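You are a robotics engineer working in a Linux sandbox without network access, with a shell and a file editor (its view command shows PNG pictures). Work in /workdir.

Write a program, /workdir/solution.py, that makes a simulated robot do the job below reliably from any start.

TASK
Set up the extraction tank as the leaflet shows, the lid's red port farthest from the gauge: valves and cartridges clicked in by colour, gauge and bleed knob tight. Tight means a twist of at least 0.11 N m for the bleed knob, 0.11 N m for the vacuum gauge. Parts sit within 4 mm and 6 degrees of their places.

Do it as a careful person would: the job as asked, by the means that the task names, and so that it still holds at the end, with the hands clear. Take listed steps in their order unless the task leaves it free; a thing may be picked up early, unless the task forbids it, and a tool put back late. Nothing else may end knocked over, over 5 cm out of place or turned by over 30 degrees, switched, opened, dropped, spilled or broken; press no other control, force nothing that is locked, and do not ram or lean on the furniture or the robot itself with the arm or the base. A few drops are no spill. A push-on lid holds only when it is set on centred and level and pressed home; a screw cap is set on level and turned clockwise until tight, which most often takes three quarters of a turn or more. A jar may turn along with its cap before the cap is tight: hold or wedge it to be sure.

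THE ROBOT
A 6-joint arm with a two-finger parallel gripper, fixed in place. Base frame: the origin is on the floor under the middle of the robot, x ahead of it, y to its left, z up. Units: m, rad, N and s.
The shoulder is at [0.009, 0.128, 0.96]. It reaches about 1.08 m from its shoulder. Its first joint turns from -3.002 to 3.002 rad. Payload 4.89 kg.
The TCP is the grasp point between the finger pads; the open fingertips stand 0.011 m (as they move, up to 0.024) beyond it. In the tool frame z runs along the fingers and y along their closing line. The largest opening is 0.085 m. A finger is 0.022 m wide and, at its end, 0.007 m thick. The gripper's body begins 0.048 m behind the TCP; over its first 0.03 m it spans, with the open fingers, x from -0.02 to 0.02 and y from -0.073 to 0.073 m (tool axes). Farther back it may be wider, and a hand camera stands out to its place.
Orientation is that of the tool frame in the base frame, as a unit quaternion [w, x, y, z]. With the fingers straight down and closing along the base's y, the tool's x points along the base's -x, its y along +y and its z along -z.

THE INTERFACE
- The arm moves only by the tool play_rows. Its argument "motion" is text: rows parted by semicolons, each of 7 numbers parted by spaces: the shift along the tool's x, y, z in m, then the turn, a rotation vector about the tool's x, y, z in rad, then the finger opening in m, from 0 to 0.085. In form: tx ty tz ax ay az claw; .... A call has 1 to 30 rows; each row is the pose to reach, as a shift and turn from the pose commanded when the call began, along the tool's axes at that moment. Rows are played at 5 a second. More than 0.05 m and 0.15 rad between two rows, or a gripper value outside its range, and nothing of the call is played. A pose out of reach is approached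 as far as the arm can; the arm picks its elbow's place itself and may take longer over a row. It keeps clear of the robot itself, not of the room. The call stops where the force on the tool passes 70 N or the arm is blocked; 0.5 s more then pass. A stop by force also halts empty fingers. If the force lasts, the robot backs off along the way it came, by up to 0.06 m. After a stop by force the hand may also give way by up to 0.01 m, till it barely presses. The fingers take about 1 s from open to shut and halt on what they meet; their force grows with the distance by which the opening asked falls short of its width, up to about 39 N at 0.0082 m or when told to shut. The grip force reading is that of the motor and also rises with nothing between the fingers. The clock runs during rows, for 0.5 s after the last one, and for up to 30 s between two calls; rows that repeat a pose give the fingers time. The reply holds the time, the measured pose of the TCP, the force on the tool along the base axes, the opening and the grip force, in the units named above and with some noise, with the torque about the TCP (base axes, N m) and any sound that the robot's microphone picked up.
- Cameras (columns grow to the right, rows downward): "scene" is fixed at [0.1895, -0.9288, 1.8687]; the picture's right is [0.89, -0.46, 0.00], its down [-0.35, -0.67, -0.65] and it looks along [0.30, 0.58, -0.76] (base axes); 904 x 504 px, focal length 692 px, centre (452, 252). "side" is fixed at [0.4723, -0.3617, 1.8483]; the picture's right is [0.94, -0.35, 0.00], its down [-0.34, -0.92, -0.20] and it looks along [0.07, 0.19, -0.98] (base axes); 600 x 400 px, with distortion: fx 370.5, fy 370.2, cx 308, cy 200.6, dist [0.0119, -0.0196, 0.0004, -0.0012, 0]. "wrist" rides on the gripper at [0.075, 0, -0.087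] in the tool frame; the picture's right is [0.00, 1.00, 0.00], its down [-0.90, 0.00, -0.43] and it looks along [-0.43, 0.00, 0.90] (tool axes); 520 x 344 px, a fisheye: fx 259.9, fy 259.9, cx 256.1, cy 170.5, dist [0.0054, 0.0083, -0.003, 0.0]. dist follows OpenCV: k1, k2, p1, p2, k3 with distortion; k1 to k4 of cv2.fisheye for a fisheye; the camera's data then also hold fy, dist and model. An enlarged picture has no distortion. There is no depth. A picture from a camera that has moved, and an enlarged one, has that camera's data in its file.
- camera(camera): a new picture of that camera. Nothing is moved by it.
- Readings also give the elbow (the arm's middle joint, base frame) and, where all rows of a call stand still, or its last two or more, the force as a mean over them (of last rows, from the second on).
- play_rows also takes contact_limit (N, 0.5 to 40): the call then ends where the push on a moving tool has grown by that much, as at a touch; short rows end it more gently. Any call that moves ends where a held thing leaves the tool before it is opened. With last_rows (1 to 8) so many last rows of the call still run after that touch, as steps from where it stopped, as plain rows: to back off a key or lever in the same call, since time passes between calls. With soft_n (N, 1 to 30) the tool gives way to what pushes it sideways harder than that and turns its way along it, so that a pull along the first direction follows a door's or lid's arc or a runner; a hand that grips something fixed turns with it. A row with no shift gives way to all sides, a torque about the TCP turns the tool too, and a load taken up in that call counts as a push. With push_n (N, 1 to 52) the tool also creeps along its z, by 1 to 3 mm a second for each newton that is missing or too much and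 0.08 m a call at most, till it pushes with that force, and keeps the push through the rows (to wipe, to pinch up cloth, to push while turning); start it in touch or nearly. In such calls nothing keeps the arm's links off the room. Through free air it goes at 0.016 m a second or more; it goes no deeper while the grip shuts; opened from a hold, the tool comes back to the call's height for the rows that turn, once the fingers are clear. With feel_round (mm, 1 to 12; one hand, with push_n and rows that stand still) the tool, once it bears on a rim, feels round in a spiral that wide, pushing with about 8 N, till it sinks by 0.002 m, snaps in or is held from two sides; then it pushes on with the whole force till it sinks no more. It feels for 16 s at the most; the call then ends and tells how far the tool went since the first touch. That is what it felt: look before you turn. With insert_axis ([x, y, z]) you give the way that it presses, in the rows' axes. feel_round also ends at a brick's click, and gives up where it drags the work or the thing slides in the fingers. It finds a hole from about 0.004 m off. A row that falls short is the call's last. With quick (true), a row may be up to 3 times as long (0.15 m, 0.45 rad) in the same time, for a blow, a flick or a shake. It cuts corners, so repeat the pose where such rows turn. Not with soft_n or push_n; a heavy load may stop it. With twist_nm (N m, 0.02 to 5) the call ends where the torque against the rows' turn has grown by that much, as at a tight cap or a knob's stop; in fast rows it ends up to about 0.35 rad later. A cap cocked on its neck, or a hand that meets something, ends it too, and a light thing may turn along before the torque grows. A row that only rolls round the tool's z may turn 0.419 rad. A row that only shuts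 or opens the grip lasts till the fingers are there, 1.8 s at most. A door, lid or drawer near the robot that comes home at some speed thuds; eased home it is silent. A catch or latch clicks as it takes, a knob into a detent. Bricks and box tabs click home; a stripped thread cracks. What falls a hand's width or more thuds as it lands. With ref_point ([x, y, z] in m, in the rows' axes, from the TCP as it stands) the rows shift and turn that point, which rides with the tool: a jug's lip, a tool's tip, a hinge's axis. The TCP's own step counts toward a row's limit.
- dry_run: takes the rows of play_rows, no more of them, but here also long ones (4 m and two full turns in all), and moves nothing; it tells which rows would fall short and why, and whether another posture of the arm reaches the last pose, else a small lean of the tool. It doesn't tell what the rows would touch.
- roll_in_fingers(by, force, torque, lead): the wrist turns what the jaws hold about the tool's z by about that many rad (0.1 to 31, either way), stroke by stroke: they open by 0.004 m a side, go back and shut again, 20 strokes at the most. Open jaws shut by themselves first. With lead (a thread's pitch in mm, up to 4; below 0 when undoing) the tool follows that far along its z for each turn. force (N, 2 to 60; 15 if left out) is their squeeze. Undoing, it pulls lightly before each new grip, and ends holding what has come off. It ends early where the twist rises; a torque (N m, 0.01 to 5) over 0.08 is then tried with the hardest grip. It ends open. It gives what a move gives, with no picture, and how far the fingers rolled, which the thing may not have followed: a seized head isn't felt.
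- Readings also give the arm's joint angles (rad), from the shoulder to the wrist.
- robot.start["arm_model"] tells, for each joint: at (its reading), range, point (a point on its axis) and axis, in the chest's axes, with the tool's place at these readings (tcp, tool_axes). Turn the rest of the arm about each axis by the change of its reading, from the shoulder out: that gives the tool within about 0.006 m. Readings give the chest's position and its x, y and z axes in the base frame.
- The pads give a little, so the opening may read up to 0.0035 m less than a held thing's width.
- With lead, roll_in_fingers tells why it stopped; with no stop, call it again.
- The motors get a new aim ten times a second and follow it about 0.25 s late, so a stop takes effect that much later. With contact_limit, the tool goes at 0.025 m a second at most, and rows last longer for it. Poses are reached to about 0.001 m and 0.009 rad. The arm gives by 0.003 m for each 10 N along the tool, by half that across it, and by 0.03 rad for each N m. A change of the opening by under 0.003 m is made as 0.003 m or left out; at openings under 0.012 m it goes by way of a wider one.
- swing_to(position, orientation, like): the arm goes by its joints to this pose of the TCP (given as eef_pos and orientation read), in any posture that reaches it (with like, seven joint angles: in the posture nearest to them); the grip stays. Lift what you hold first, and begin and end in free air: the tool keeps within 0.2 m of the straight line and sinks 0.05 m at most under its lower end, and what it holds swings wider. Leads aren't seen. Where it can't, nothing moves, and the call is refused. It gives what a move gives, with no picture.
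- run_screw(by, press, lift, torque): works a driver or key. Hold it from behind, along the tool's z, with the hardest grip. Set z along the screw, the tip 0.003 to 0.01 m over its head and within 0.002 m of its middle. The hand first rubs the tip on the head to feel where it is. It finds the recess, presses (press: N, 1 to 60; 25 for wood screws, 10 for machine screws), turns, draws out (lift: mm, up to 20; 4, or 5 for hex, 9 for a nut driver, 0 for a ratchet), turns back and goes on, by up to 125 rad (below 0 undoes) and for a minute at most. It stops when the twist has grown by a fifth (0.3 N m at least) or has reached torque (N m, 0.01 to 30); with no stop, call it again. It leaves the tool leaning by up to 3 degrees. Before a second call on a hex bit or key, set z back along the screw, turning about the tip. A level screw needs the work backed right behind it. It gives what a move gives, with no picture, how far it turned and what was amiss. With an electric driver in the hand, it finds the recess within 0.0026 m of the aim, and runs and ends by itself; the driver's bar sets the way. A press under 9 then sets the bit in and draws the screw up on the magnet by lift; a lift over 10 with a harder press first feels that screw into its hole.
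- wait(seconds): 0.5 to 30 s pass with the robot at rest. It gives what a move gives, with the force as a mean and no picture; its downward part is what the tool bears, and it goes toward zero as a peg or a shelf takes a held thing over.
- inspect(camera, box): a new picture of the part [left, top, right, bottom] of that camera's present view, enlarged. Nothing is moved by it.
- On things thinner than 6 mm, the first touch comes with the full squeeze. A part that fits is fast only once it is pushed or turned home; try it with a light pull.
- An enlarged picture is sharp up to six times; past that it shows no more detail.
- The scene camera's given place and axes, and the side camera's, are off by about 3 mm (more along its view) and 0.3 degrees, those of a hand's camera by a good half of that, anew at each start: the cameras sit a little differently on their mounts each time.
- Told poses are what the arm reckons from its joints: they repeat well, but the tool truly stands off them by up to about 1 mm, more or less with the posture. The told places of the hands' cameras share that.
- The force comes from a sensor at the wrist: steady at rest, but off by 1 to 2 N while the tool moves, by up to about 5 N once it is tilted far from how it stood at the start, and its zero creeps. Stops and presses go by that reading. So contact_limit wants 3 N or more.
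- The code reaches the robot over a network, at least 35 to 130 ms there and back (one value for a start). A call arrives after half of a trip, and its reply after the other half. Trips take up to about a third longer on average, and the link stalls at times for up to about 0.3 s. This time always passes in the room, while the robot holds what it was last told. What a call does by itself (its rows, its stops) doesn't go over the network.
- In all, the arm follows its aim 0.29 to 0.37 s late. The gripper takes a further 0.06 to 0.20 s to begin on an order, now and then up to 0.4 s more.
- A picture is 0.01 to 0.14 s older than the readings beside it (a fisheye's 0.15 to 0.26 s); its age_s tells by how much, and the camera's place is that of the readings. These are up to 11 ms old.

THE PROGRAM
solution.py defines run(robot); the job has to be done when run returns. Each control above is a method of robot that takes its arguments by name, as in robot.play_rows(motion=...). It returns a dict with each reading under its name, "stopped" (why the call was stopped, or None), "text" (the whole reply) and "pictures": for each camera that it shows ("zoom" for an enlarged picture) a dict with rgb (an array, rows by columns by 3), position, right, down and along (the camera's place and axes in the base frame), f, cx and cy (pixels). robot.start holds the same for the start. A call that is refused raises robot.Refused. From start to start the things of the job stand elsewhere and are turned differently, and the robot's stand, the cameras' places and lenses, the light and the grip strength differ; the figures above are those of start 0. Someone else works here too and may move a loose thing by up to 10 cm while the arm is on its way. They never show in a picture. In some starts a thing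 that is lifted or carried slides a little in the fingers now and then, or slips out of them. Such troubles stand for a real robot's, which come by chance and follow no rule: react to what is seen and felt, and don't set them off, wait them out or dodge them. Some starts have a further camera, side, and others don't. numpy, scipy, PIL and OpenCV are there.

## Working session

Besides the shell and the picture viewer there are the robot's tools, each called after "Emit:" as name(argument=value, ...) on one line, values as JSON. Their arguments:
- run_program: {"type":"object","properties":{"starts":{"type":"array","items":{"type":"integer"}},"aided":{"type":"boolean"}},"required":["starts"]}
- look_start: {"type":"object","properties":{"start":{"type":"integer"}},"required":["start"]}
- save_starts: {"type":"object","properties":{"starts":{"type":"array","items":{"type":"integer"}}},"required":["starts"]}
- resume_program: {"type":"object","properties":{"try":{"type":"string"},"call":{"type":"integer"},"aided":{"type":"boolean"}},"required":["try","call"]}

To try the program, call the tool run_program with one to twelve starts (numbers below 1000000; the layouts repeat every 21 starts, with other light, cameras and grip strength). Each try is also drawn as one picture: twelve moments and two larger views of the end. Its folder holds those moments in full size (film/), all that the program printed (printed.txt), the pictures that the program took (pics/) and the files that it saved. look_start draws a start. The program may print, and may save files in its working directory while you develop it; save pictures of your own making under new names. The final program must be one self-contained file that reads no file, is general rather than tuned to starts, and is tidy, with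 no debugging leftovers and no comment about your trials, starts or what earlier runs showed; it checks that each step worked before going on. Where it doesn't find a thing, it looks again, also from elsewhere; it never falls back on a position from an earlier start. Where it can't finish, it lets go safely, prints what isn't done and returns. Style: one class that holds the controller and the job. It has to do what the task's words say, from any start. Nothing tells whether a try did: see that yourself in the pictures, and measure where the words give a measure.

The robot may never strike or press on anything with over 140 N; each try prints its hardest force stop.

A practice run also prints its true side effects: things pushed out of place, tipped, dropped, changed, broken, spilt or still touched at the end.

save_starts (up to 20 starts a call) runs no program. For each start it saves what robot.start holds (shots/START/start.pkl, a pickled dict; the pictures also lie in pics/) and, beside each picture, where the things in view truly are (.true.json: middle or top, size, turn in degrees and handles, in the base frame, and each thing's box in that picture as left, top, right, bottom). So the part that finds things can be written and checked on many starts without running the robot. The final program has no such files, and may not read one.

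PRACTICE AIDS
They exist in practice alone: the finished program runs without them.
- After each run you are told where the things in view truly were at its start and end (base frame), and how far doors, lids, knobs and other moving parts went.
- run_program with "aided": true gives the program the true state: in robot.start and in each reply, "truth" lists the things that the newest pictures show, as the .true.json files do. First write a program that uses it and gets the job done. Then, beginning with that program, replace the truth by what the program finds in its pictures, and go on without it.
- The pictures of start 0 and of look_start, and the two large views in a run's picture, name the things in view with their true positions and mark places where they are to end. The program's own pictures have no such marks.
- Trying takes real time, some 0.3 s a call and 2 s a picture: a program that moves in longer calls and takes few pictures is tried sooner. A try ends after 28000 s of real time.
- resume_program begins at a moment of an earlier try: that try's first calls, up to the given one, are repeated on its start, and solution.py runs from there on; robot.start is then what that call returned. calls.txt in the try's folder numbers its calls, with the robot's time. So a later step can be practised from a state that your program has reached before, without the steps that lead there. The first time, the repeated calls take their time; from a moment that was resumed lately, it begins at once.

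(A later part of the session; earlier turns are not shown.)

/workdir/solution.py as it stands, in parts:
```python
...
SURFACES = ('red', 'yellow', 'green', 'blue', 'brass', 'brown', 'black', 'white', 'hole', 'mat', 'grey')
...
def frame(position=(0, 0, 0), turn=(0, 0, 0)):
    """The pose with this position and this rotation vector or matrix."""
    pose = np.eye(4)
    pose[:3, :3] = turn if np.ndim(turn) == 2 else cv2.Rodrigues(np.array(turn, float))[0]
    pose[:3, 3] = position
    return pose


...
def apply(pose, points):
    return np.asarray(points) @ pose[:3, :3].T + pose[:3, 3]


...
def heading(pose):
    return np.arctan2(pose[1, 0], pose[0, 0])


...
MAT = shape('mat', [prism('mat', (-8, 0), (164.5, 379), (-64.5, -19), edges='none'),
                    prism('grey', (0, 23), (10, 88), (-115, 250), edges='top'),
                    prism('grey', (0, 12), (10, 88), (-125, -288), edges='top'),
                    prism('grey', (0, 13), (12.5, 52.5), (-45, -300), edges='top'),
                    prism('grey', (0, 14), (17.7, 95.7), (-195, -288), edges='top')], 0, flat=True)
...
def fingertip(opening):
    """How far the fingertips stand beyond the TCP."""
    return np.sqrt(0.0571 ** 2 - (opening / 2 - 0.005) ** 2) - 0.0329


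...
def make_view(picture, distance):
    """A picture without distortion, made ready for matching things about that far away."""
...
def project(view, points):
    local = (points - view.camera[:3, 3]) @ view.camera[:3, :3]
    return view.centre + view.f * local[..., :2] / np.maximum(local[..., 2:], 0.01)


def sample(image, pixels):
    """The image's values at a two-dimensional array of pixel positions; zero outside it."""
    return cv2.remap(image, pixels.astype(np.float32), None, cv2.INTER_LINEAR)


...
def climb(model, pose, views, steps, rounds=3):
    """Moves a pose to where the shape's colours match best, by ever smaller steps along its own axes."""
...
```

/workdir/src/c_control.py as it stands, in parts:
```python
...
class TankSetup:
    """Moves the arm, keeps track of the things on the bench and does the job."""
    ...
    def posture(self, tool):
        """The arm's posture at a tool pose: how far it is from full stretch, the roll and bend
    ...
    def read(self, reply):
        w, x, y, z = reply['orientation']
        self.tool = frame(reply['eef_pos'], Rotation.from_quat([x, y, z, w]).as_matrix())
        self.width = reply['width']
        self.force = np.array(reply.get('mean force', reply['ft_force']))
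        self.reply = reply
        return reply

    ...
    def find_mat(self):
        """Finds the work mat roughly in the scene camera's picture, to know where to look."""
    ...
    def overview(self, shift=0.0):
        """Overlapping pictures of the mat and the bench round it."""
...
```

```bash
cd /workdir && cat src/a_head.py
```

```text
"""Sets up the extraction tank in the order of its leaflet.

Bleed knob, gauge, vial holder, vials, lid, valves, cartridges. Things are found by matching
their shapes to pictures of the hand camera, grips are planned against these shapes, and each
step is checked by force, sound or sight before the next one begins.

A pose is a 4 x 4 matrix in the base frame. Shapes are written in millimetres; all else is in
metres, radians and newtons.
"""
import itertools
from types import SimpleNamespace as Record

import cv2
import numpy as np
from scipy.spatial.transform import Rotation

MM = 1e-3
X, Y, Z = np.eye(3)
SURFACES = ('red', 'yellow', 'green', 'blue', 'brass', 'brown', 'black', 'white', 'hole', 'mat', 'grey')
LID_PORTS = {'red': 72, 'yellow': 32, 'green': -32, 'blue': -72}
TANK_PORTS = {'bleed knob': (-26, -130, 50), 'vacuum gauge': (18, -130, 50)}
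STAND_HOLES = {'bleed knob': (-45, -340, 13), 'vacuum gauge': (-45, -260, 13)}


# ---------------------------------------------------------------- geometry

def frame(position=(0, 0, 0), turn=(0, 0, 0)):
    """The pose with this position and this rotation vector or matrix."""
    pose = np.eye(4)
    pose[:3, :3] = turn if np.ndim(turn) == 2 else cv2.Rodrigues(np.array(turn, float))[0]
    pose[:3, 3] = position
    return pose


def inverse(pose):
    return frame(-pose[:3, :3].T @ pose[:3, 3], pose[:3, :3].T)


def apply(pose, points):
    return np.asarray(points) @ pose[:3, :3].T + pose[:3, 3]


def rotation_vector(pose):
    return Rotation.from_matrix(pose[:3, :3]).as_rotvec()


def unit(vector):
    return vector / (np.linalg.norm(vector, axis=-1, keepdims=True) + 1e-12)


def raised(pose, height):
    return frame(height * Z) @ pose


def nudged(pose, step, pivot):
    """The pose after a shift step[:3] and a turn step[3:] about pivot, all in its own axes."""
    return pose @ frame(pivot + step[:3], step[3:]) @ frame(-pivot)


def lean(pose):
    """The angle between the pose's z and the vertical."""
    return np.arccos(np.clip(pose[2, 2], -1, 1))


def heading(pose):
    return np.arctan2(pose[1, 0], pose[0, 0])


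def levelled(pose):
    return frame(pose[:3, 3], heading(pose) * Z)


# ---------------------------------------------------------------- shapes

def prism(colour, z, half, at=(0, 0), cap=None, edges='all'):
    """An upright cylinder (half is its radius) or box (half is its half size in x and y).

    cap is the colour of its top. edges tells which of its edges show: 'all', 'top' or 'none'.
    """
    is_round = np.ndim(half) == 0
    half = np.broadcast_to(half, 2) * MM
    at = np.array(at) * MM
    if is_round:
        angles = np.linspace(0, 2 * np.pi, 20, endpoint=False)
        outline = np.c_[np.cos(angles), np.sin(angles)] * half
    else:
        outline = np.array([(1, 1), (-1, 1), (-1, -1), (1, -1)]) * half
    corners = np.array([(*point, level * MM) for level in z for point in outline + at])
    return Record(colour=colour, cap=cap, low=z[0] * MM, high=z[1] * MM, half=half, at=at,
                  radius=half[0] if is_round else 0.0, corners=corners, edges=edges)


def shape(kind, prisms, anchor, grips=(), flat=False):
    """A thing's shape: anchor is the prism by which it is spotted, grips are the prisms to hold."""
    corners = np.vstack([part.corners for part in prisms])
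    middle = (corners.min(0) + corners.max(0)) / 2
    return Record(kind=kind, prisms=prisms, anchor=prisms[anchor], grips=[prisms[i] for i in grips],
                  flat=flat, corners=corners, middle=middle,
                  size=np.linalg.norm(corners - middle, axis=1).max())


def valve_shape(colour):
    return shape('valve', [prism('white', (0, 20), 2.5), prism(colour, (20, 36), 8.35),
                           prism(None, (36, 36), 4.2, edges='top')], 1, [1])


def cartridge_shape(colour):
    return shape('cartridge', [prism('white', (0, 9), 2.1), prism('white', (9, 43), 7.85),
                               prism(colour, (43, 67), 7.85), prism('white', (67, 72.5), 7.85, edges='none'),
                               prism('white', (72.5, 74), 10)], 2, [1])


KNOB = shape('knob', [prism('brass', (0, 10), 5), prism('brass', (10, 12), 7, edges='none'),
                      prism('brass', (12, 26), 10.8)], 2, [2])
GAUGE = shape('gauge', [prism('brass', (0, 10), 5), prism('brass', (10, 24), 7),
                        prism('black', (24, 41.5), 21), prism('white', (42, 42), 19.2, edges='top')], 2, [2])
VIAL = shape('vial', [prism('brown', (0, 56), 10)], 0, [0])
HOLDER = shape('holder', [prism('white', (-22, -20), (33, 88), edges='top'),
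                          prism('white', (-22, 0), (20, 92), edges='top'),
                          *[prism('hole', (0.01, 0.01), 10.55, (0, y), edges='top') for y in LID_PORTS.values()],
                          prism('white', (0, 28), 4.5, edges='none'),
                          prism('white', (28, 44), 8, edges='none')], 3, [7], flat=True)
LID = shape('lid', [prism(None, (-18, -10), (35, 95), edges='none'),
                    prism('white', (-10, 0), (44, 104), edges='top'),
                    *[prism(colour, (0.01, 0.01), 12.35, (0, y), edges='top') for colour, y in LID_PORTS.items()],
                    *[prism(None, (0.02, 0.02), 4, (0, y), edges='top') for y in LID_PORTS.values()],
                    prism('black', (0, 22), 7.8, edges='none')], 2, [10], flat=True)
TANK = shape('tank', [prism('white', (0, 38), (42, 22), (0, -124), edges='top'),
                      *[prism('brass', (38, z), 10, (x, y)) for x, y, z in TANK_PORTS.values()],
                      *[prism(None, (z, z), 6.3, (x, y), edges='top') for x, y, z in TANK_PORTS.values()],
                      *[prism('glass', (0, 80), (3, 102), (x, 0), edges='none') for x in (-39, 39)],
                      *[prism('glass', (0, 80), (42, 3), (0, y), edges='none') for y in (-99, 99)]], 1, flat=True)
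MAT = shape('mat', [prism('mat', (-8, 0), (164.5, 379), (-64.5, -19), edges='none'),
                    prism('grey', (0, 23), (10, 88), (-115, 250), edges='top'),
                    prism('grey', (0, 12), (10, 88), (-125, -288), edges='top'),
                    prism('grey', (0, 13), (12.5, 52.5), (-45, -300), edges='top'),
                    prism('grey', (0, 14), (17.7, 95.7), (-195, -288), edges='top')], 0, flat=True)


def outline_distance(part, points):
    """The signed distance of points from a prism's outline, seen along z."""
    excess = np.abs(points[..., :2] - part.at) - part.half + part.radius
    outside = np.hypot(np.maximum(excess[..., 0], 0), np.maximum(excess[..., 1], 0))
    return outside + np.minimum(np.maximum(excess[..., 0], excess[..., 1]), 0) - part.radius


def prism_distance(part, points):
    """The signed distance of points from a prism."""
    across = outline_distance(part, points)
    along = np.maximum(part.low - points[..., 2], points[..., 2] - part.high)
    return np.hypot(np.maximum(across, 0), np.maximum(along, 0)) + np.minimum(np.maximum(across, along), 0)


def hidden(prisms, points, eye):
    """Which of the points the prisms hide from the eye."""
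    rays = unit(eye - points)
    rise = np.where(np.abs(rays[:, 2]) < 1e-6, 1e-6, rays[:, 2])
    covered = np.zeros(len(points), bool)
    for part in prisms:
        if part.colour == 'glass' or part.high == part.low:
            continue
        ends = (np.array([[part.low - 1e-5], [part.high + 1e-5]]) - points[:, 2]) / rise
        first, last = np.maximum(ends.min(0), 0.5 * MM), np.minimum(ends.max(0), 1.0)
        nearest = np.sum((part.at - points[:, :2]) * rays[:, :2], 1) / (np.sum(rays[:, :2] ** 2, 1) + 1e-9)
        probes = points + rays * np.array([first, last, np.clip(nearest, first, last)])[..., None]
        covered |= (first <= last) & (outline_distance(part, probes).min(0) < -0.1 * MM)
    return covered


def visible_edges(model, eye, spacing):
    """Points on the edges that a shape shows to the eye, with the edges' directions there."""
    lines = []

    def add_line(start, end):
        steps = np.linspace(0.08, 0.92, max(2, int(np.linalg.norm(end - start) / spacing)))[:, None]
        lines.append(np.hstack([start + steps * (end - start), np.tile(unit(end - start), (len(steps), 1))]))

    for part in model.prisms:
        if part.edges == 'none':
            continue
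        if not part.radius:
            for start, end in zip(part.corners[4:], np.roll(part.corners[4:], 1, 0)):
                add_line(start, end)
            continue
        angles = np.linspace(0, 2 * np.pi, max(12, int(6.3 * part.radius / spacing)), endpoint=False)
        ring = np.c_[np.cos(angles), np.sin(angles), 0 * angles]
        for level in (part.low, part.high) if part.edges == 'all' else (part.high,):
            if part.high > part.low or eye[2] > level:
                lines.append(np.hstack([ring * part.radius + (*part.at, level), np.cross(Z, ring)]))
        offset = np.r_[eye[:2] - part.at, 0]
        ratio = part.radius / (np.linalg.norm(offset) + 1e-9)
        if part.edges == 'all' and ratio < 0.7:
            for side in (-1, 1):
                out = part.radius * (ratio * unit(offset) + side * np.sqrt(1 - ratio ** 2) * np.cross(Z, unit(offset)))
                add_line(out + (*part.at, part.low), out + (*part.at, part.high))
    edges = np.vstack(lines)
    return edges[~hidden(model.prisms, edges[:, :3], eye)]


# ---------------------------------------------------------------- the hand

def fingertip(opening):
    """How far the fingertips stand beyond the TCP."""
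    return np.sqrt(0.0571 ** 2 - (opening / 2 - 0.005) ** 2) - 0.0329


def finger_boxes(opening):
    """Opposite corners, in the tool frame, of boxes round the pads and links of both fingers."""
    half, tip = opening / 2, fingertip(opening)
    boxes = [((-0.011, half, tip - 0.038), (0.011, half + 0.007, tip)),
             ((-0.008, half + 0.007, tip - 0.038), (0.008, half + 0.013, tip - 0.008)),
             ((-0.015, half + 0.002, tip - 0.06), (0.015, half + 0.031, tip - 0.036)),
             ((-0.02, 0, -0.1), (0.02, max(0.056, half + 0.031), tip - 0.058))]
    return [np.array(box) * (1, side, 1) for box in boxes for side in (1, -1)]


def hand_balls(opening):
    """Balls (x, y, z, radius) in the tool frame that outline the hand and its camera."""
    balls = [(0, 0, z, 0.039) for z in np.arange(-0.24, -0.1, 0.02)]
    balls += [(0.081, 0, -0.099, 0.021), (0.055, 0, -0.11, 0.01), (-0.045, 0, -0.1, 0.022)]
    for box in finger_boxes(opening):
        spacing = 0.0035 if box[1, 2] > fingertip(opening) - 0.01 else 0.011
        ticks = [np.linspace(a, b, 2 + int(abs(b - a) / spacing)) for a, b in box.T]
        grid = np.array(list(itertools.product(*ticks)))
        balls += [(*point, 0) for point in grid[np.isclose(grid[:, None], box).any((1, 2))]]
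    return np.array(balls)
```

```bash
cd /workdir && cat src/b_vision.py
```

```text
# ---------------------------------------------------------------- pictures

def ramp(values, low, high):
    return np.clip((values - low) / (high - low), 0, 1)


def surface_maps(rgb, pixel):
    """For each of SURFACES, how much each pixel looks like it, from -1 to 1; pixel is a pixel's size."""
    hue, saturation, value = cv2.split(cv2.cvtColor(cv2.GaussianBlur(rgb, (0, 0), 0.6), cv2.COLOR_RGB2HSV))

    def tint(middle, spread, least):
        off = np.abs((hue - middle + 180) % 360 - 180)
        return ramp(off, spread + 3, spread - 3) * ramp(saturation, least - 0.1, least + 0.1) * ramp(value, 0.06, 0.14)

    reach = int(0.03 / pixel) | 1
    around = cv2.morphologyEx(value, cv2.MORPH_CLOSE, np.ones((reach, reach), np.uint8))
    pale = ramp(saturation, 0.26, 0.14)
    maps = dict(red=tint(357, 14, 0.45), yellow=tint(54, 13, 0.45), green=tint(125, 32, 0.4),
                blue=tint(225, 17, 0.5), brass=tint(50, 21, 0.48), brown=tint(20, 13, 0.42),
                black=ramp(value, 0.36, 0.22) * ramp(saturation * value, 0.1, 0.05),
                white=pale * ramp(value, 0.35, 0.55), mat=tint(186, 20, 0.25),
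                hole=ramp(value / (around + 0.01), 0.9, 0.75) * ramp(saturation, 0.45, 0.3),
                grey=ramp(saturation, 0.33, 0.2))
    return np.array([2 * maps[name] - 1 for name in SURFACES], np.float32)


def make_view(picture, distance):
    """A picture without distortion, made ready for matching things about that far away."""
    rgb = picture['rgb'].astype(np.float32) / 255
    camera = frame(picture['position'], np.array([picture['right'], picture['down'], picture['along']]).T)
    return Record(rgb=rgb, told=camera, camera=camera, f=picture['f'], pixel=distance / picture['f'],
                  centre=np.array([picture['cx'], picture['cy']]) - 0.5, clear=np.ones(rgb.shape[:2], np.uint8),
                  lab=cv2.GaussianBlur(cv2.cvtColor(rgb, cv2.COLOR_RGB2Lab), (0, 0), 0.8),
                  maps=surface_maps(rgb, distance / picture['f']))


def project(view, points):
    local = (points - view.camera[:3, 3]) @ view.camera[:3, :3]
    return view.centre + view.f * local[..., :2] / np.maximum(local[..., 2:], 0.01)


def sample(image, pixels):
    """The image's values at a two-dimensional array of pixel positions; zero outside it."""
    return cv2.remap(image, pixels.astype(np.float32), None, cv2.INTER_LINEAR)


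def fill_hull(image, pixels, value):
    cv2.fillConvexPoly(image, cv2.convexHull(np.clip(pixels * 16, -1e5, 1e5).astype(np.int32)), value, shift=4)


def blank(view, mask, model, pose):
    """Clears the pixels of a thing in a mask."""
    for part in model.prisms:
        if part.colour != 'glass':
            fill_hull(mask, project(view, apply(pose, part.corners)), 0)


def share_in_view(view, model, pose):
    return sample(view.clear, project(view, apply(pose, model.corners))[None]).mean()


def colour_match(model, pose, views):
    """The area over which the views agree with the shape's colours less that where they don't,
    and that as a share of all that is seen of it. White counts less, as many things are white."""
    agreed = seen = 0.0
    for view in views:
        pixels = project(view, apply(pose, model.corners))
        low = np.maximum(pixels.min(0), 0).astype(int)
        high = np.minimum(pixels.max(0) + 2, view.clear.shape[::-1]).astype(int)
        if (high <= low).any():
            continue
        window = np.s_[low[1]:high[1], low[0]:high[0]]
        eye = (view.camera[:3, 3] - pose[:3, 3]) @ pose[:3, 2]
        outlines = np.split(pixels - low, np.cumsum([len(part.corners) for part in model.prisms])[:-1])
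        labels = np.zeros((high - low)[::-1], np.uint8)
        for part, outline in sorted(zip(model.prisms, outlines),
                                    key=lambda pair: -max(pair[0].low - eye, eye - pair[0].high)):
            if part.colour != 'glass' and (part.high > part.low or eye > part.high):
                fill_hull(labels, outline, SURFACES.index(part.colour) + 1 if part.colour else 0)
        labels *= view.unclaimed[window]
        area = (np.linalg.norm(apply(pose, model.middle) - view.camera[:3, 3]) / view.f) ** 2
        for colour in {part.colour for part in model.prisms} & set(SURFACES):
            index = SURFACES.index(colour)
            values = view.maps[index][window][labels == index + 1]
            weight = area * (0.25 if colour == 'white' else 1.0)
            agreed += weight * values.sum()
            seen += weight * len(values)
    return agreed, agreed / (seen + 1e-9)


def climb(model, pose, views, steps, rounds=3):
    """Moves a pose to where the shape's colours match best, by ever smaller steps along its own axes."""
    pivot = model.middle if model.flat else anchor_point(model)
    best = colour_match(model, pose, views)[0]
    moves = [move for move in np.diag(steps) if move.any()]
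    for scale in 0.5 ** np.arange(rounds):
        for _ in range(12):
            before = best
            for move in moves:
                for sign in (scale, -scale):
                    trial = nudged(pose, sign * move, pivot)
                    score = colour_match(model, trial, views)[0]
                    if score > best:
                        best, pose = score, trial
                        break
            if best == before:
                break
    return pose


def anchor_point(model):
    return np.r_[model.anchor.at, (model.anchor.low + model.anchor.high) / 2]


def measure_edges(model, pose, view, reach):
    """Looks for the shape's edges within reach of where the pose puts them.

    Gives the edge points, the edges' normals in the picture, how far along these the edges
    were found in pixels, and how distinct they were.
    """
    eye = apply(inverse(pose), view.camera[:3, 3])
    pixel = np.linalg.norm(eye - model.middle) / view.f
    edges = visible_edges(model, eye, max(0.8 * MM, 4 * pixel))
    points = apply(pose, edges[:, :3])
    pixels = project(view, points)
    usable = sample(view.inner, pixels[None])[0] > 0
    points, pixels, edges = points[usable], pixels[usable], edges[usable]
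    if not len(points):
        return points, pixels, np.zeros(0), np.zeros(0)
    along = unit(project(view, points + 1e-4 * edges[:, 3:] @ pose[:3, :3].T) - pixels)
    normals = np.c_[-along[:, 1], along[:, 0]]
    span = max(2.0, reach / pixel)
    offsets = np.arange(-np.ceil(span) - 1, np.ceil(span) + 1.1, 0.5)
    lines = pixels[:, None] + normals[:, None] * offsets[:, None]
    profile = sum(sample(view.lab, lines + shift * along[:, None]) for shift in (-1.5, 0, 1.5)) / 3
    slope = np.linalg.norm((profile[:, 2:] - profile[:, :-2]) * (0.7, 1, 1), axis=2)
    left, middle, right = slope[:, :-2], slope[:, 1:-1], slope[:, 2:]
    peaks = np.sqrt(middle) * (middle >= left) * (middle >= right) * np.exp(-(offsets[2:-2] / span) ** 2)
    best = np.arange(len(points)), peaks.argmax(1)
    fine = (right - left)[best] / (4 * np.maximum((2 * middle - left - right)[best], 1e-6))
    strength = ramp(middle[best], 0.6, 3.0) * (peaks[best] > 0)
    return points, normals, offsets[2:-2][best[1]] + np.clip(fine, -0.5, 0.5), strength


def edge_equations(model, pose, view, reach):
    """Weighted linear equations for a nudge of the pose (6 columns) and of the camera (6 more)."""
    points, normals, offsets, strength = measure_edges(model, pose, view, reach)
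    local = apply(inverse(view.camera), points)
    gradient = view.f / local[:, 2:] * np.c_[normals, -np.sum(normals * local[:, :2], 1) / local[:, 2]]
    own = gradient @ view.camera[:3, :3].T @ pose[:3, :3]
    arm = apply(inverse(pose), points) - model.middle
    return np.hstack([own, np.cross(arm, own), -gradient, -np.cross(local, gradient)]), offsets, strength


def robust_step(matrix, offsets, strength, scale, drift, spread):
    """Solves edge equations, distrusting offsets beyond scale, with the total drift kept within spread."""
    step = np.zeros(len(spread))
    for width in (3 * scale, 2 * scale, scale, scale):
        weights = 0.5 * strength / (1 + ((offsets - matrix @ step) / width) ** 2) ** 2
        step = np.linalg.solve(matrix.T @ (matrix * weights[:, None]) + np.diag(spread ** -2.0),
                               matrix.T @ (weights * offsets) - drift / spread ** 2)
    return step


def fit_edges(model, pose, views, spread, reaches=(2.0, 1.2, 0.8, 0.5, 0.4)):
    """Fits a pose to the edges in the views; spread is how far it may be off along and about its axes."""
    drift = np.zeros(6)
    for reach in reaches:
        matrix, offsets, strength = map(np.concatenate, zip(*[
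            edge_equations(model, pose, view, reach * MM) for view in views]))
        scale = max(0.7, 0.4 * reach * MM / views[0].pixel)
        step = robust_step(matrix[:, :6], offsets, strength, scale, drift, np.array(spread))
        pose, drift = nudged(pose, step, model.middle), drift + step
    return pose


def edge_match(model, pose, views):
    """The share of the shape's visible edges that the views show."""
    found = []
    for view in views:
        _, _, offsets, strength = measure_edges(model, pose, view, 0.5 * MM)
        found.append(strength * (np.abs(offsets) < max(0.9, 0.35 * MM / view.pixel)))
    found = np.concatenate(found)
    return found.mean() if len(found) else 0.0


def spots(model, views, region, levels, count):
    """The places where the views best agree on a patch of the colour and size of the shape's anchor.

    region is a pose and the half size of a rectangle round it; levels are heights above it.
    """
    origin, half = region
    cell = 2.5 * MM
    grid = np.stack(np.meshgrid(*[np.arange(-side, side, cell) for side in half], [0], indexing='ij'), -1)[:, :, 0]
    images = []
    for view in views:
        image = (view.maps[SURFACES.index(model.anchor.colour)] + 1) / 2 * view.unclaimed
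        if model.kind == 'gauge':
            for contour in cv2.findContours((image > 0.4).astype(np.uint8), cv2.RETR_EXTERNAL, cv2.CHAIN_APPROX_SIMPLE)[0]:
                if 0.03 < cv2.minEnclosingCircle(contour)[1] * 2 * view.pixel < 0.075:
                    fill_hull(image, contour[:, 0].astype(float), 1)
        image = cv2.GaussianBlur(image, (0, 0), 0.5 * model.anchor.radius / view.pixel)
        images.append(np.dstack([image, view.unclaimed.astype(np.float32)]))
    volume = []
    for level in levels:
        points = apply(origin, grid + level * Z)
        seen = np.array([sample(image, project(view, points)) for view, image in zip(views, images)])
        volume.append((seen[..., 0] * seen[..., 1]).sum(0) / np.maximum(seen[..., 1].sum(0) + 0.2, 2))
    volume = np.array(volume)
    places = []
    while len(places) < count and volume.max() > 0.2:
        k, i, j = np.unravel_index(volume.argmax(), volume.shape)
        places.append(apply(origin, grid[i, j] + levels[k] * Z))
        volume[:, np.linalg.norm(grid - grid[i, j], axis=2) < 1.2 * model.anchor.radius + 6 * MM] = 0
    return places


def attitudes(model):
    """The ways in which a thing may be turned, coarsely."""
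    if model.flat:
        return [frame(turn=angle * Z) for angle in np.radians(np.arange(0, 360, 7.5))]
    sideways = [frame(turn=angle * Z) @ frame(turn=tip * Y)
                for tip, step in ((np.pi / 2, 22.5), (np.pi / 4, 45)) for angle in np.radians(np.arange(0, 360, step))]
    return [frame(), frame(turn=np.pi * Y)] + sideways


def best_views(model, pose, views, count=4):
    """The views that show a thing from nearest by."""
    showing = [view for view in views if share_in_view(view, model, pose) > 0.6]
    return sorted(showing, key=lambda view: np.linalg.norm(view.camera[:3, 3] - pose[:3, 3]))[:count]


def settle(model, pose, views):
    """Fits a roughly known pose to the views; gives it with how well it matches, from 0 to 1."""
    if model.flat:
        pose = climb(model, pose, views, [3 * MM, 3 * MM, 4 * MM, 0, 0, 0.04])
        tilt = 1e-4 if model.kind == 'tank' else 0.1
        spread = [0.01, 0.01, 0.01, tilt, tilt, 0.1]
        pose = fit_edges(model, pose, views, spread, (5, 4, 3, 3, 2, 2))
    else:
        pose = climb(model, pose, views, [2.5 * MM, 2.5 * MM, 2.5 * MM, 0.16, 0.16, 0])
        spread = [0.003, 0.003, 0.003, 0.2, 0.2, 1e-4]
    pose = fit_edges(model, pose, views, spread)
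    return pose, (max(colour_match(model, pose, views)[1], 0) + edge_match(model, pose, views)) / 2


def search(model, views, region, levels):
    """The pose at which a shape best matches the views within a region, and how well it does."""
    guesses = []
    for place in spots(model, views, region, levels, 14 if model.kind == 'holder' else 6):
        poses = [frame(place) @ turn @ frame(-anchor_point(model)) for turn in attitudes(model)]
        near = sorted(views, key=lambda view: np.linalg.norm(view.camera[:3, 3] - place))
        near = [view for view in near if sample(view.clear, project(view, place)[None, None])[0, 0]][:3]
        scored = sorted(((colour_match(model, pose, near)[0] / max(len(near), 2), pose) for pose in poses),
                        key=lambda pair: -pair[0])
        guesses += scored[:2]
    results = [(None, 0.0)]
    for _, pose in sorted(guesses, key=lambda pair: -pair[0])[:4]:
        near = best_views(model, pose, views, 3)
        if len(near) >= 2:
            results.append(settle(model, pose, near))
    pose, quality = max(results, key=lambda pair: pair[1])
    if pose is not None and not model.flat and len(near := best_views(model, pose, views, 3)) >= 2:
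        flipped = nudged(pose, np.r_[0, 0, 0, np.pi * X], anchor_point(model))
        pose, quality = max((pose, quality), settle(model, flipped, near), key=lambda pair: pair[1])
    return pose, quality
```

```bash
cd /workdir && cat src/c_control.py dev/collect.py dev/t_mat.py dev/build.py
```

```text
# ---------------------------------------------------------------- the controller and the job

class TankSetup:
    """Moves the arm, keeps track of the things on the bench and does the job."""

    WIDE = 0.085
    BENCH_GUESS = 0.75

    def __init__(self, robot):
        self.robot = robot
        self.opening = self.WIDE
        self.read(robot.start)
        self.learn_arm()
        self.mat = None
        self.held = None
        self.correction = frame()
        shapes = {'tank': TANK, 'lid': LID, 'vial holder': HOLDER, 'vacuum gauge': GAUGE}
        shapes.update({f'{colour} cartridge': cartridge_shape(colour) for colour in LID_PORTS})
        shapes.update({f'vial {number}': VIAL for number in range(1, 5)})
        shapes['bleed knob'] = KNOB
        shapes.update({f'{colour} valve': valve_shape(colour) for colour in LID_PORTS})
        self.things = {name: Record(name=name, model=model, pose=None, placed=False)
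                       for name, model in shapes.items()}
        self.tank, self.lid, self.holder = (self.things[name] for name in ('tank', 'lid', 'vial holder'))

    # ------------------------------------------------------------ the arm

    def learn_arm(self):
        """Takes the arm's measures and the hand camera's place from the start's data."""
        arm = self.robot.start['arm_model']
        points, axes = np.array(arm['point']), np.array(arm['axis'])
        side = axes[1]

        def span(a, b):
            return np.linalg.norm(np.cross(points[b] - points[a], side))

        centre = points[5] + axes[5] * ((points[6] - points[5]) @ axes[5])
        self.shoulder = points[0] + self.robot.start['chest position']
        self.stretch = span(1, 3) + span(3, 4) - 0.008
        self.wrist_side = (centre - points[0]) @ side
        self.wrist_length = np.linalg.norm(centre - points[5])
        self.hand_length = np.linalg.norm(arm['tcp'] - centre)
        self.roll_limit = arm['range'][6][1] - 0.1
        self.lens = self.robot.start['pictures']['wrist']
        axes = np.array([self.lens['right'], self.lens['down'], self.lens['along']]).T
        self.mount = inverse(self.tool) @ frame(self.lens['position'], axes)

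    def posture(self, tool):
        """The arm's posture at a tool pose: how far it is from full stretch, the roll and bend
        of its wrist, and where the wrist's joints are."""
        centre = tool[:3, 3] - self.hand_length * tool[:3, 2]
        offset = centre - self.shoulder
        swing = np.arctan2(offset[1], offset[0]) - np.arcsin(min(self.wrist_side / np.hypot(*offset[:2]), 1))
        side = np.array([-np.sin(swing), np.cos(swing), 0])
        inward = unit(np.cross(side, tool[:3, 2]))
        joint = centre + self.wrist_length * inward
        roll = np.arctan2(tool[:3, 0] @ np.cross(tool[:3, 2], inward), tool[:3, 0] @ inward)
        reach = joint - self.wrist_side * side - self.shoulder
        return Record(slack=self.stretch - np.linalg.norm(reach), roll=roll, bend=abs(side @ tool[:3, 2]),
                      outward=np.cross(side, Z), joints=np.array([centre, joint, joint - self.wrist_side * side]))

    def reachable(self, tool, roll_room=0.0):
        posture = self.posture(tool)
        return posture.slack > 0 and abs(posture.roll) < self.roll_limit - roll_room and posture.bend < 0.9

    def drawn_in(self, tool):
        """The pose, moved towards the robot as far as it takes to reach it."""
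        while (posture := self.posture(tool)).slack < 0:
            tool = frame(-0.003 * posture.outward) @ tool
        return tool

    def read(self, reply):
        w, x, y, z = reply['orientation']
        self.tool = frame(reply['eef_pos'], Rotation.from_quat([x, y, z, w]).as_matrix())
        self.width = reply['width']
        self.force = np.array(reply.get('mean force', reply['ft_force']))
        self.reply = reply
        return reply

    def play(self, poses, **options):
        """Plays tool poses as rows; tells whether all of them were played."""
        for first in range(0, len(poses), 30):
            steps = [inverse(self.tool) @ pose for pose in poses[first:first + 30]]
            rows = [' '.join(f'{value:.5f}' for value in (*step[:3, 3], *rotation_vector(step), self.opening))
                    for step in steps]
            if self.read(self.robot.play_rows(motion='; '.join(rows), **options))['stopped']:
                return False
        return True

    def line(self, start, end, step=0.04):
        """Poses from start to end on a straight line, with the wrist rolling the way that it can."""
        tip = np.cross(start[:3, 2], end[:3, 2])
        tip = unit(tip) * np.arctan2(np.linalg.norm(tip), start[:3, 2] @ end[:3, 2])
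        rolls = self.posture(start).roll, self.posture(end).roll
        poses = []
        for share in np.linspace(0, 1, 61)[1:]:
            pose = frame(start[:3, 3] + share * (end[:3, 3] - start[:3, 3]), frame(turn=share * tip)[:3, :3] @ start[:3, :3])
            poses.append(pose @ frame(turn=(rolls[0] + share * (rolls[1] - rolls[0]) - self.posture(pose).roll) * Z))
        if min(self.posture(pose).slack for pose in poses) < -0.004:
            poses = [self.drawn_in(pose) for pose in poses]
        steps = [inverse(a) @ b for a, b in zip([start] + poses, poses)]
        effort = np.cumsum([max(np.linalg.norm(s[:3, 3]) / step, np.linalg.norm(rotation_vector(s)) / 0.125) + 1e-9
                            for s in steps])
        rows = []
        for mark in np.linspace(0, effort[-1], int(effort[-1]) + 2)[1:]:
            i = min(np.searchsorted(effort, mark), len(poses) - 1)
            before = effort[i - 1] if i else 0.0
            back = (effort[i] - mark) / (effort[i] - before)
            rows.append(poses[i] @ frame(-back * steps[i][:3, :3].T @ steps[i][:3, 3], -back * rotation_vector(steps[i])))
        return rows

    def glide(self, target, step=0.04, **options):
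        """Moves straight to a pose; tells whether nothing stopped the move."""
        return self.play(self.line(self.tool, target, step), **options)

    def home_in(self, target, within=0.3 * MM):
        """Removes what a move has left of the distance to a pose."""
        for _ in range(4):
            error = inverse(self.tool) @ target
            if np.linalg.norm(error[:3, 3]) < within and np.linalg.norm(rotation_vector(error)) < 0.005:
                return
            self.glide(target)

    def travel(self, target):
        """Goes to a pose by rising over everything on the bench, crossing and coming down."""
        ceiling = self.ceiling()
        start = self.tool
        up, over = (self.drawn_in(raised(pose, max(ceiling - self.lowest(pose), 0))) for pose in (start, target))
        crossing = self.line(up, over)
        crossing = [raised(pose, np.clip(ceiling - self.lowest(pose), 0, 0.02)) for pose in crossing]
        poses = self.line(start, up) + crossing + self.line(over, target, 0.03)
        return self.play(poses + [target], )

    def lowest(self, tool):
        """The height of the lowest point of the hand and what it holds."""
        points = [(x, y, 0.025) for x in (-0.011, 0.011) for y in (-0.05, 0.05)] + [(0.095, 0, -0.08)]
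        if self.held:
            points = np.vstack([points, apply(self.held.in_hand, self.held.thing.model.corners)])
        return apply(tool, points)[:, 2].min()

    def ceiling(self):
        """A height at which the hand passes over everything on the bench."""
        tops = [apply(thing.pose, thing.model.corners)[:, 2].max() for thing in self.things.values()
                if thing.pose is not None and not (self.held and thing is self.held.thing)]
        return max(tops + [self.mat[2, 3] + 0.08]) + 0.025

    def set_opening(self, opening):
        self.opening = opening
        self.play([self.tool] * 2)

    # ------------------------------------------------------------ looking

    def picture(self, point, radius):
        """An enlarged picture of the hand camera of what lies within radius of a point."""
        local = apply(inverse(self.tool @ self.mount), point)
        distance = np.linalg.norm(local)
        angle = np.arctan2(np.linalg.norm(local[:2]), local[2])
        middle = np.array([self.lens['cx'], self.lens['cy']]) + self.lens['f'] * angle * unit(local[:2])
        half = max(self.lens['f'] * np.arctan(radius / distance), 38)
        size = np.array(self.lens['rgb'].shape[1::-1])
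        middle = np.clip(middle, min(half, 100), size - min(half, 100))
        box = np.r_[np.maximum(middle - half, 0), np.minimum(middle + half, size)]
        self.read(self.robot.wait(seconds=0.5))
        picture = self.robot.inspect(camera='wrist', box=[int(value) for value in box])['pictures']['zoom']
        view = make_view(picture, distance)
        view.camera = view.told @ self.correction
        view.tool = self.tool
        for corners in finger_boxes(self.width):
            fill_hull(view.clear, project(view, apply(self.tool, list(itertools.product(*corners.T)))), 0)
        view.inner = cv2.erode(view.clear, np.ones((9, 9), np.uint8), borderValue=0)
        view.unclaimed = view.clear.copy()
        return view

    def viewpoint(self, point, distance, sideways=0.0, tilt=0.0, spin=0.0):
        """A reachable tool pose whose camera sees a point from above, clear of the fingers.

        The camera looks outwards by tilt (more if the arm is too short), stands off to one
        side by the angle sideways, and is turned about the vertical by spin.
        """
        offset = point - self.shoulder
        outward = np.arctan2(offset[1], offset[0]) - np.arcsin(min(self.wrist_side / np.hypot(*offset[:2]), 1))
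        for more in np.arange(0, 1.2, 0.05):
            turn = (frame(turn=outward * Z) @ frame(turn=-(tilt + more) * Y) @ frame(turn=spin * Z)
                    @ frame(turn=(np.pi - 0.24) * Y))
            sight = turn[:3, :3] @ unit(np.array([-0.245, np.tan(sideways), 1]))
            tool = frame(point - distance * sight) @ turn @ frame(-self.mount[:3, 3])
            if self.reachable(tool):
                return tool
        return self.drawn_in(tool)

    def view_from(self, point, radius, distance, **angles):
        tool = self.viewpoint(point, distance, **angles)
        self.travel(raised(tool, max(self.ceiling() - self.lowest(tool), 0)))
        return self.picture(point, radius)

    def find_mat(self):
        """Finds the work mat roughly in the scene camera's picture, to know where to look."""
        picture = self.robot.camera(camera='scene')['pictures']['scene']
        view = make_view(picture, 1.2)
        view.unclaimed = view.clear
        teal = (view.maps[SURFACES.index('mat')] > 0).astype(np.uint8)
        count, labels, stats, _ = cv2.connectedComponentsWithStats(cv2.morphologyEx(teal, cv2.MORPH_OPEN, np.ones((3, 3))))
        results = [(0.0, None)]
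        for label in 1 + np.argsort(-stats[1:, cv2.CC_STAT_AREA])[:3]:
            pixels = np.argwhere(labels == label)[:, ::-1]
            rays = np.c_[(pixels - view.centre) / view.f, np.ones(len(pixels))] @ view.camera[:3, :3].T
            points = view.camera[:3, 3] + rays * ((self.BENCH_GUESS - view.camera[2, 3]) / rays[:, 2:])
            middle, size, angle = cv2.minAreaRect(points[:, :2].astype(np.float32))
            for yaw in np.radians(angle + (90 if size[0] > size[1] else 0) + np.array([0, 180])):
                pose = frame((*middle, self.BENCH_GUESS), yaw * Z) @ frame(np.r_[-MAT.anchor.at, 0])
                pose = climb(MAT, pose, [view], [0.016, 0.016, 0, 0, 0, 0.04], 4)
                results.append((colour_match(MAT, pose, [view])[0], pose))
        area, pose = max(results, key=lambda pair: pair[0])
        return pose if area > 0.06 else None

    def overview(self, shift=0.0):
        """Overlapping pictures of the mat and the bench round it."""
        columns = np.linspace(-0.44, 0.4, 6) + shift
        if apply(inverse(self.mat), self.tool[:3, 3])[1] > 0:
            columns = columns[::-1]
        places = [(-0.16 + shift / 2, y, 0) for y in columns] + [(0.02 + shift / 2, y, 0) for y in columns[::-1]]
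        return [self.view_from(apply(self.mat, place), 0.21, 0.37) for place in places]

import pickle
def run(robot):
    job = TankSetup(robot)
    job.mat = job.find_mat()
    views = job.overview()
    print(job.mat[:3, 3].round(3), round(np.degrees(heading(job.mat)), 1))
    pickle.dump(dict(mat=job.mat, mount=job.mount, views=[dict(rgb=(v.rgb * 255).round().astype(np.uint8), told=v.told, f=v.f, centre=v.centre, pixel=v.pixel, clear=v.clear, tool=v.tool) for v in views]), open('views.pkl', 'wb'))
import sys,pickle,time; sys.path.insert(0,'/workdir')
from solution import *
class R:
    def __init__(s,i): s.start=pickle.load(open(f'/workdir/shots/{i}/start.pkl','rb'))
    def camera(s,camera): return s.start
for i in range(20):
    r=R(i); j=TankSetup(r); t=time.time(); m=j.find_mat(); p=j.posture(j.tool)
    print(i, m[:3,3].round(3), round(np.degrees(heading(m)),1), round(time.time()-t,1), round(p.roll-r.start['joint angles'][6],3), j.mount[:3,3].round(4), round(j.lens['f']), j.lens['rgb'].shape)
print(j.stretch,j.wrist_side,j.wrist_length,j.hand_length,fingertip(0.085),fingertip(0.0),fingertip(.016))
import sys,glob
s=''.join(open(f).read() for f in sorted(glob.glob('/workdir/src/*.py')))
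for extra in sys.argv[1:]: s+='\n\n'+open(extra).read()
open('/workdir/solution.py','w').write(s)
compile(s,'solution.py','exec')
```

```bash
cd /workdir && cat > dev/t_mat2.py <<'E'
import sys,pickle,time; sys.path.insert(0,'/workdir')
from solution import *
ims=[]
for i in range(20):
    s=pickle.load(open(f'/workdir/shots/{i}/start.pkl','rb'))
    v=make_view(s['pictures']['scene'],1.2)
    hsv=cv2.cvtColor(v.rgb,cv2.COLOR_RGB2HSV)
    import json
    t=json.load(open(f'/workdir/shots/{i}/pics/000_scene.true.json'))
    tank=[x for x in t['things'] if 'tank' in x['name']][0]
    c=np.array(tank['centre']); c[2]=0.748
    yaw=np.radians(-45 if i in (12,14) else 0)
    p=c+frame(turn=yaw*Z)[:3,:3]@np.array([-0.15,0,0])
    px=project(v,p).astype(int)
    print(i,px,np.median(hsv[px[1]-6:px[1]+6,px[0]-10:px[0]+10].reshape(-1,3),0).round(2), (v.maps[SURFACES.index('mat')]>0).sum())
    m=(v.maps[SURFACES.index('mat')]>0)
    if i in (1,3,12,5): ims.append(np.hstack([s['pictures']['scene']['rgb'], np.dstack([m*255]*3).astype(np.uint8)]))
cv2.imwrite('pics/tm.png',cv2.resize(np.vstack(ims),None,fx=0.55,fy=0.55)[...,::-1])
E
python3 dev/build.py && python3 dev/t_mat2.py
```

```text
0 [408 201] [188.57   0.39   0.77] 31938
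1 [344 420] [176.06   0.3    0.41] 39254
2 [409 426] [30.    0.07  0.79] 37967
3 [407 219] [9.0e+01 1.0e-02 8.1e-01] 28510
4 [395 212] [24.    0.03  0.8 ] 30453
5 [359 209] [24.    0.06  0.82] 33528
6 [356 196] [181.22   0.4    0.46] 39934
7 [375 193] [45.    0.07  0.85] 36587
8 [367 206] [33.33  0.07  0.58] 33840
9 [394 241] [6.0e+01 5.0e-02 7.3e-01] 22994
10 [405 403] [8.e+01 1.e-02 8.e-01] 37692
11 [390 196] [2.0e+02 9.0e-02 6.9e-01] 39057
12 [417 176] [192.     0.47   0.53] 33794
13 [393 210] [1.9e+02 1.1e-01 8.8e-01] 37928
14 [273 415] [22.5   0.05  0.72] 43126
15 [386 178] [5.143e+01 4.000e-02 7.600e-01] 31350
16 [388 204] [2.1e+02 4.0e-02 7.0e-01] 29338
17 [379 170] [185.17   0.4    0.58] 32723
18 [383 207] [185.     0.42   0.55] 37152
19 [372 210] [181.36   0.36   0.46] 28557
```

View /workdir/pics/tm.png

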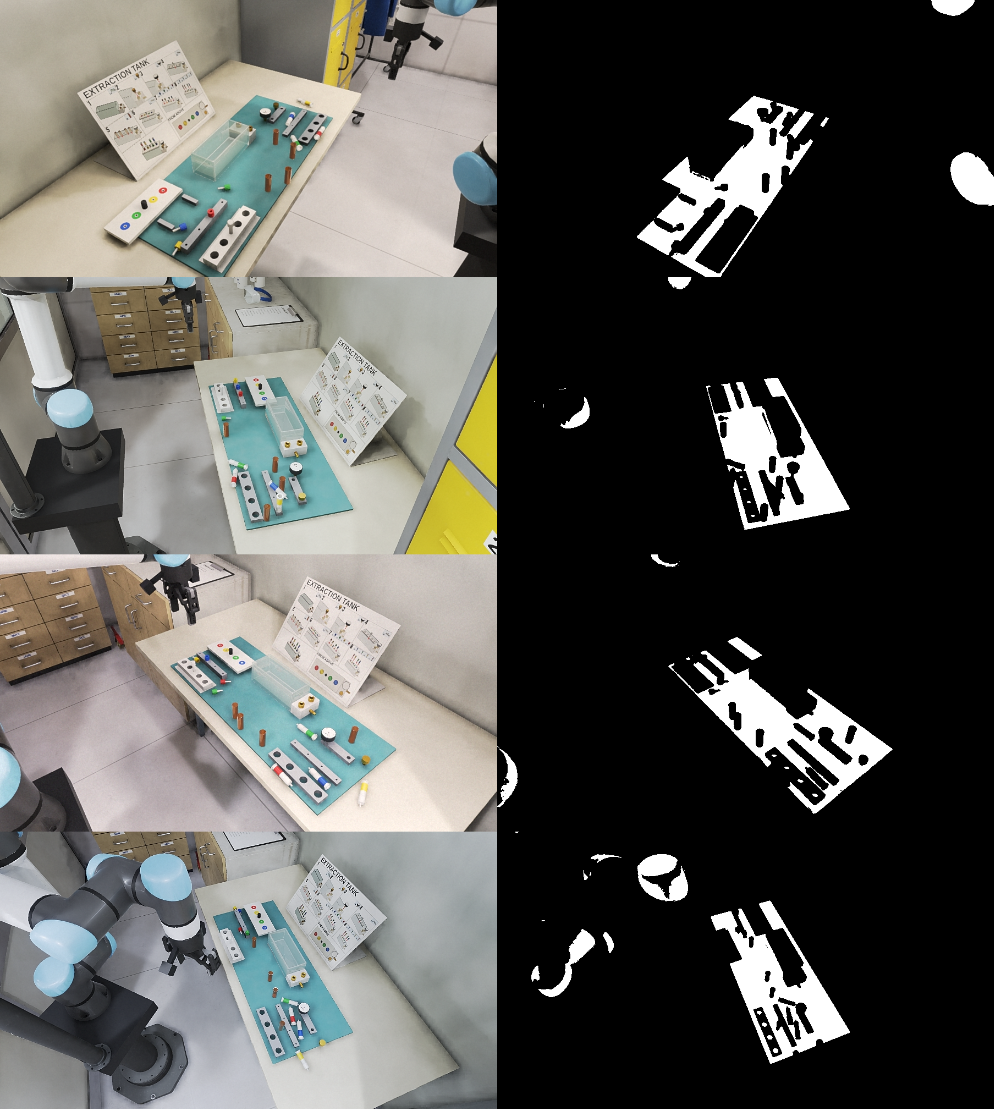

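```bash
cd /workdir && python3 - <<'E'
s=open('src/c_control.py').read()
a=s.index("    def find_mat(self):"); b=s.index("    def overview(")
s=s[:a]+'''    def find_mat(self):
        """Finds the work mat roughly in the scene camera's picture, to know where to look."""
        view = make_view(self.robot.camera(camera='scene')['pictures']['scene'], 1.2)
        view.unclaimed = view.clear
        teal = cv2.blur(view.maps[SURFACES.index('mat')] + 1, (5, 5)) / 2
        cell = 0.01
        grid = np.stack(np.meshgrid(np.arange(0.2, 1.4, cell), np.arange(-1, 1, cell), [self.BENCH_GUESS],
                                    indexing='ij'), -1)[:, :, 0]
        results = []
        for yaw in np.radians(np.arange(-180, 180, 3)):
            points = apply(frame(turn=yaw * Z), grid)
            cover = cv2.blur(sample(teal, project(view, points)), np.int32(2 * MAT.anchor.half[::-1] / cell),
                             borderType=cv2.BORDER_CONSTANT)
            results.append((cover.max(), frame(points.reshape(-1, 3)[cover.argmax()], yaw * Z)))
        cover, pose = max(results, key=lambda pair: pair[0])
        if cover < 0.25:
            return None
        return climb(MAT, pose @ frame(np.r_[-MAT.anchor.at, 0]), [view], [0.016, 0.016, 0, 0, 0, 0.04], 4)

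'''+s[b:]
open('src/c_control.py','w').write(s)
E
cat > dev/t_mat.py <<'E'
import sys,pickle,time,json; sys.path.insert(0,'/workdir')
from solution import *
class R:
    def __init__(s,i): s.start=pickle.load(open(f'/workdir/shots/{i}/start.pkl','rb'))
    def camera(s,camera): return s.start
for i in range(20):
    r=R(i); j=TankSetup(r); t=time.time(); m=j.find_mat(); p=j.posture(j.tool)
    T=json.load(open(f'/workdir/shots/{i}/pics/000_scene.true.json'))
    tank=[x for x in T['things'] if x['name'] in('tank','vacuum tank','extraction tank')]
    print(i, m[:3,3].round(3), round(np.degrees(heading(m)),1), round(time.time()-t,1), round(p.roll-r.start['joint angles'][6],3), j.mount[:3,3].round(4), round(j.lens['f']), j.lens['rgb'].shape,[ (x['name'],x['centre'],x['yaw']) for x in tank])
print([x['name'] for x in T['things']])
print(j.stretch,j.wrist_side,j.wrist_length,j.hand_length,fingertip(0.085),fingertip(0.0),fingertip(.016))
E
python3 dev/build.py && python3 dev/t_mat.py
```

```text
0 [ 0.793 -0.151  0.75 ] 0.0 0.3 0.0 [ 0.0748  0.     -0.0872] 260 (344, 520, 3) []
1 [0.837 0.155 0.75 ] 0.0 0.2 0.001 [ 0.0754  0.0003 -0.0874] 260 (344, 520, 3) []
2 [ 0.794 -0.056  0.75 ] 0.6 0.2 -0.001 [ 0.0748  0.0004 -0.0876] 260 (344, 520, 3) []
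3 [0.745 0.049 0.75 ] 0.0 0.2 -0.001 [ 0.0755 -0.0002 -0.0871] 260 (344, 520, 3) []
4 [0.79  0.055 0.75 ] 0.3 0.2 0.001 [ 0.0757 -0.0002 -0.0868] 260 (344, 520, 3) []
5 [0.831 0.043 0.75 ] 0.0 0.2 -0.0 [ 0.0747  0.0002 -0.0874] 260 (344, 520, 3) []
6 [0.805 0.205 0.75 ] -0.3 0.2 0.001 [ 0.0754 -0.0006 -0.0879] 260 (344, 520, 3) []
7 [0.832 0.148 0.75 ] 0.6 0.2 0.001 [ 0.0744  0.0001 -0.0873] 260 (344, 520, 3) []
8 [0.839 0.099 0.75 ] -0.0 0.2 -0.001 [ 0.0748 -0.0003 -0.0875] 260 (344, 520, 3) []
9 [0.799 0.097 0.75 ] 0.0 0.1 0.001 [ 0.0753 -0.0004 -0.0875] 260 (344, 520, 3) []
10 [0.787 0.197 0.75 ] -0.3 0.2 -0.001 [ 0.0745 -0.0003 -0.0874] 260 (344, 520, 3) []
11 [0.843 0.055 0.75 ] 0.0 0.1 -0.001 [ 0.0753 -0.0005 -0.0871] 260 (344, 520, 3) []
12 [ 0.598 -0.596  0.75 ] -45.0 0.1 -0.001 [ 0.0754 -0.0002 -0.0872] 260 (344, 520, 3) []
13 [ 0.845 -0.105  0.75 ] 0.0 0.1 -0.0 [ 0.0753 -0.0006 -0.0874] 260 (344, 520, 3) []
14 [ 0.813 -0.39   0.75 ] -44.7 0.1 -0.002 [ 0.0751 -0.     -0.0877] 260 (344, 520, 3) []
15 [0.846 0.043 0.75 ] 0.0 0.2 -0.001 [ 0.0753  0.0002 -0.0875] 260 (344, 520, 3) []
16 [0.828 0.047 0.75 ] 0.3 0.1 0.001 [ 0.0753  0.0003 -0.0875] 260 (344, 520, 3) []
17 [ 0.845 -0.106  0.75 ] -0.6 0.2 -0.0 [ 0.0749  0.0006 -0.0874] 260 (344, 520, 3) []
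18 [0.753 0.094 0.75 ] -0.9 0.1 -0.0 [ 0.075  -0.0003 -0.0877] 260 (344, 520, 3) []
19 [0.793 0.201 0.75 ] -0.3 0.1 -0.001 [ 0.0752  0.0003 -0.0873] 260 (344, 520, 3) []
['vial holder', 'collecting vial', 'collecting vial', 'collecting vial', 'collecting vial', 'tank lid', 'red flow valve', 'red cartridge', 'yellow flow valve', 'yellow cartridge', 'green flow valve', 'green cartridge', 'blue flow valve', 'blue cartridge', 'bleed knob', 'vacuum gauge']
0.808893527625437 0.13405340000000002 0.09990826968189015 0.24206005752060233 0.010159958197843148 0.0239806645530799 0.02412113643202843
```

```bash
cd /workdir && python3 dev/build.py dev/collect.py
```

```text
(no output)
```

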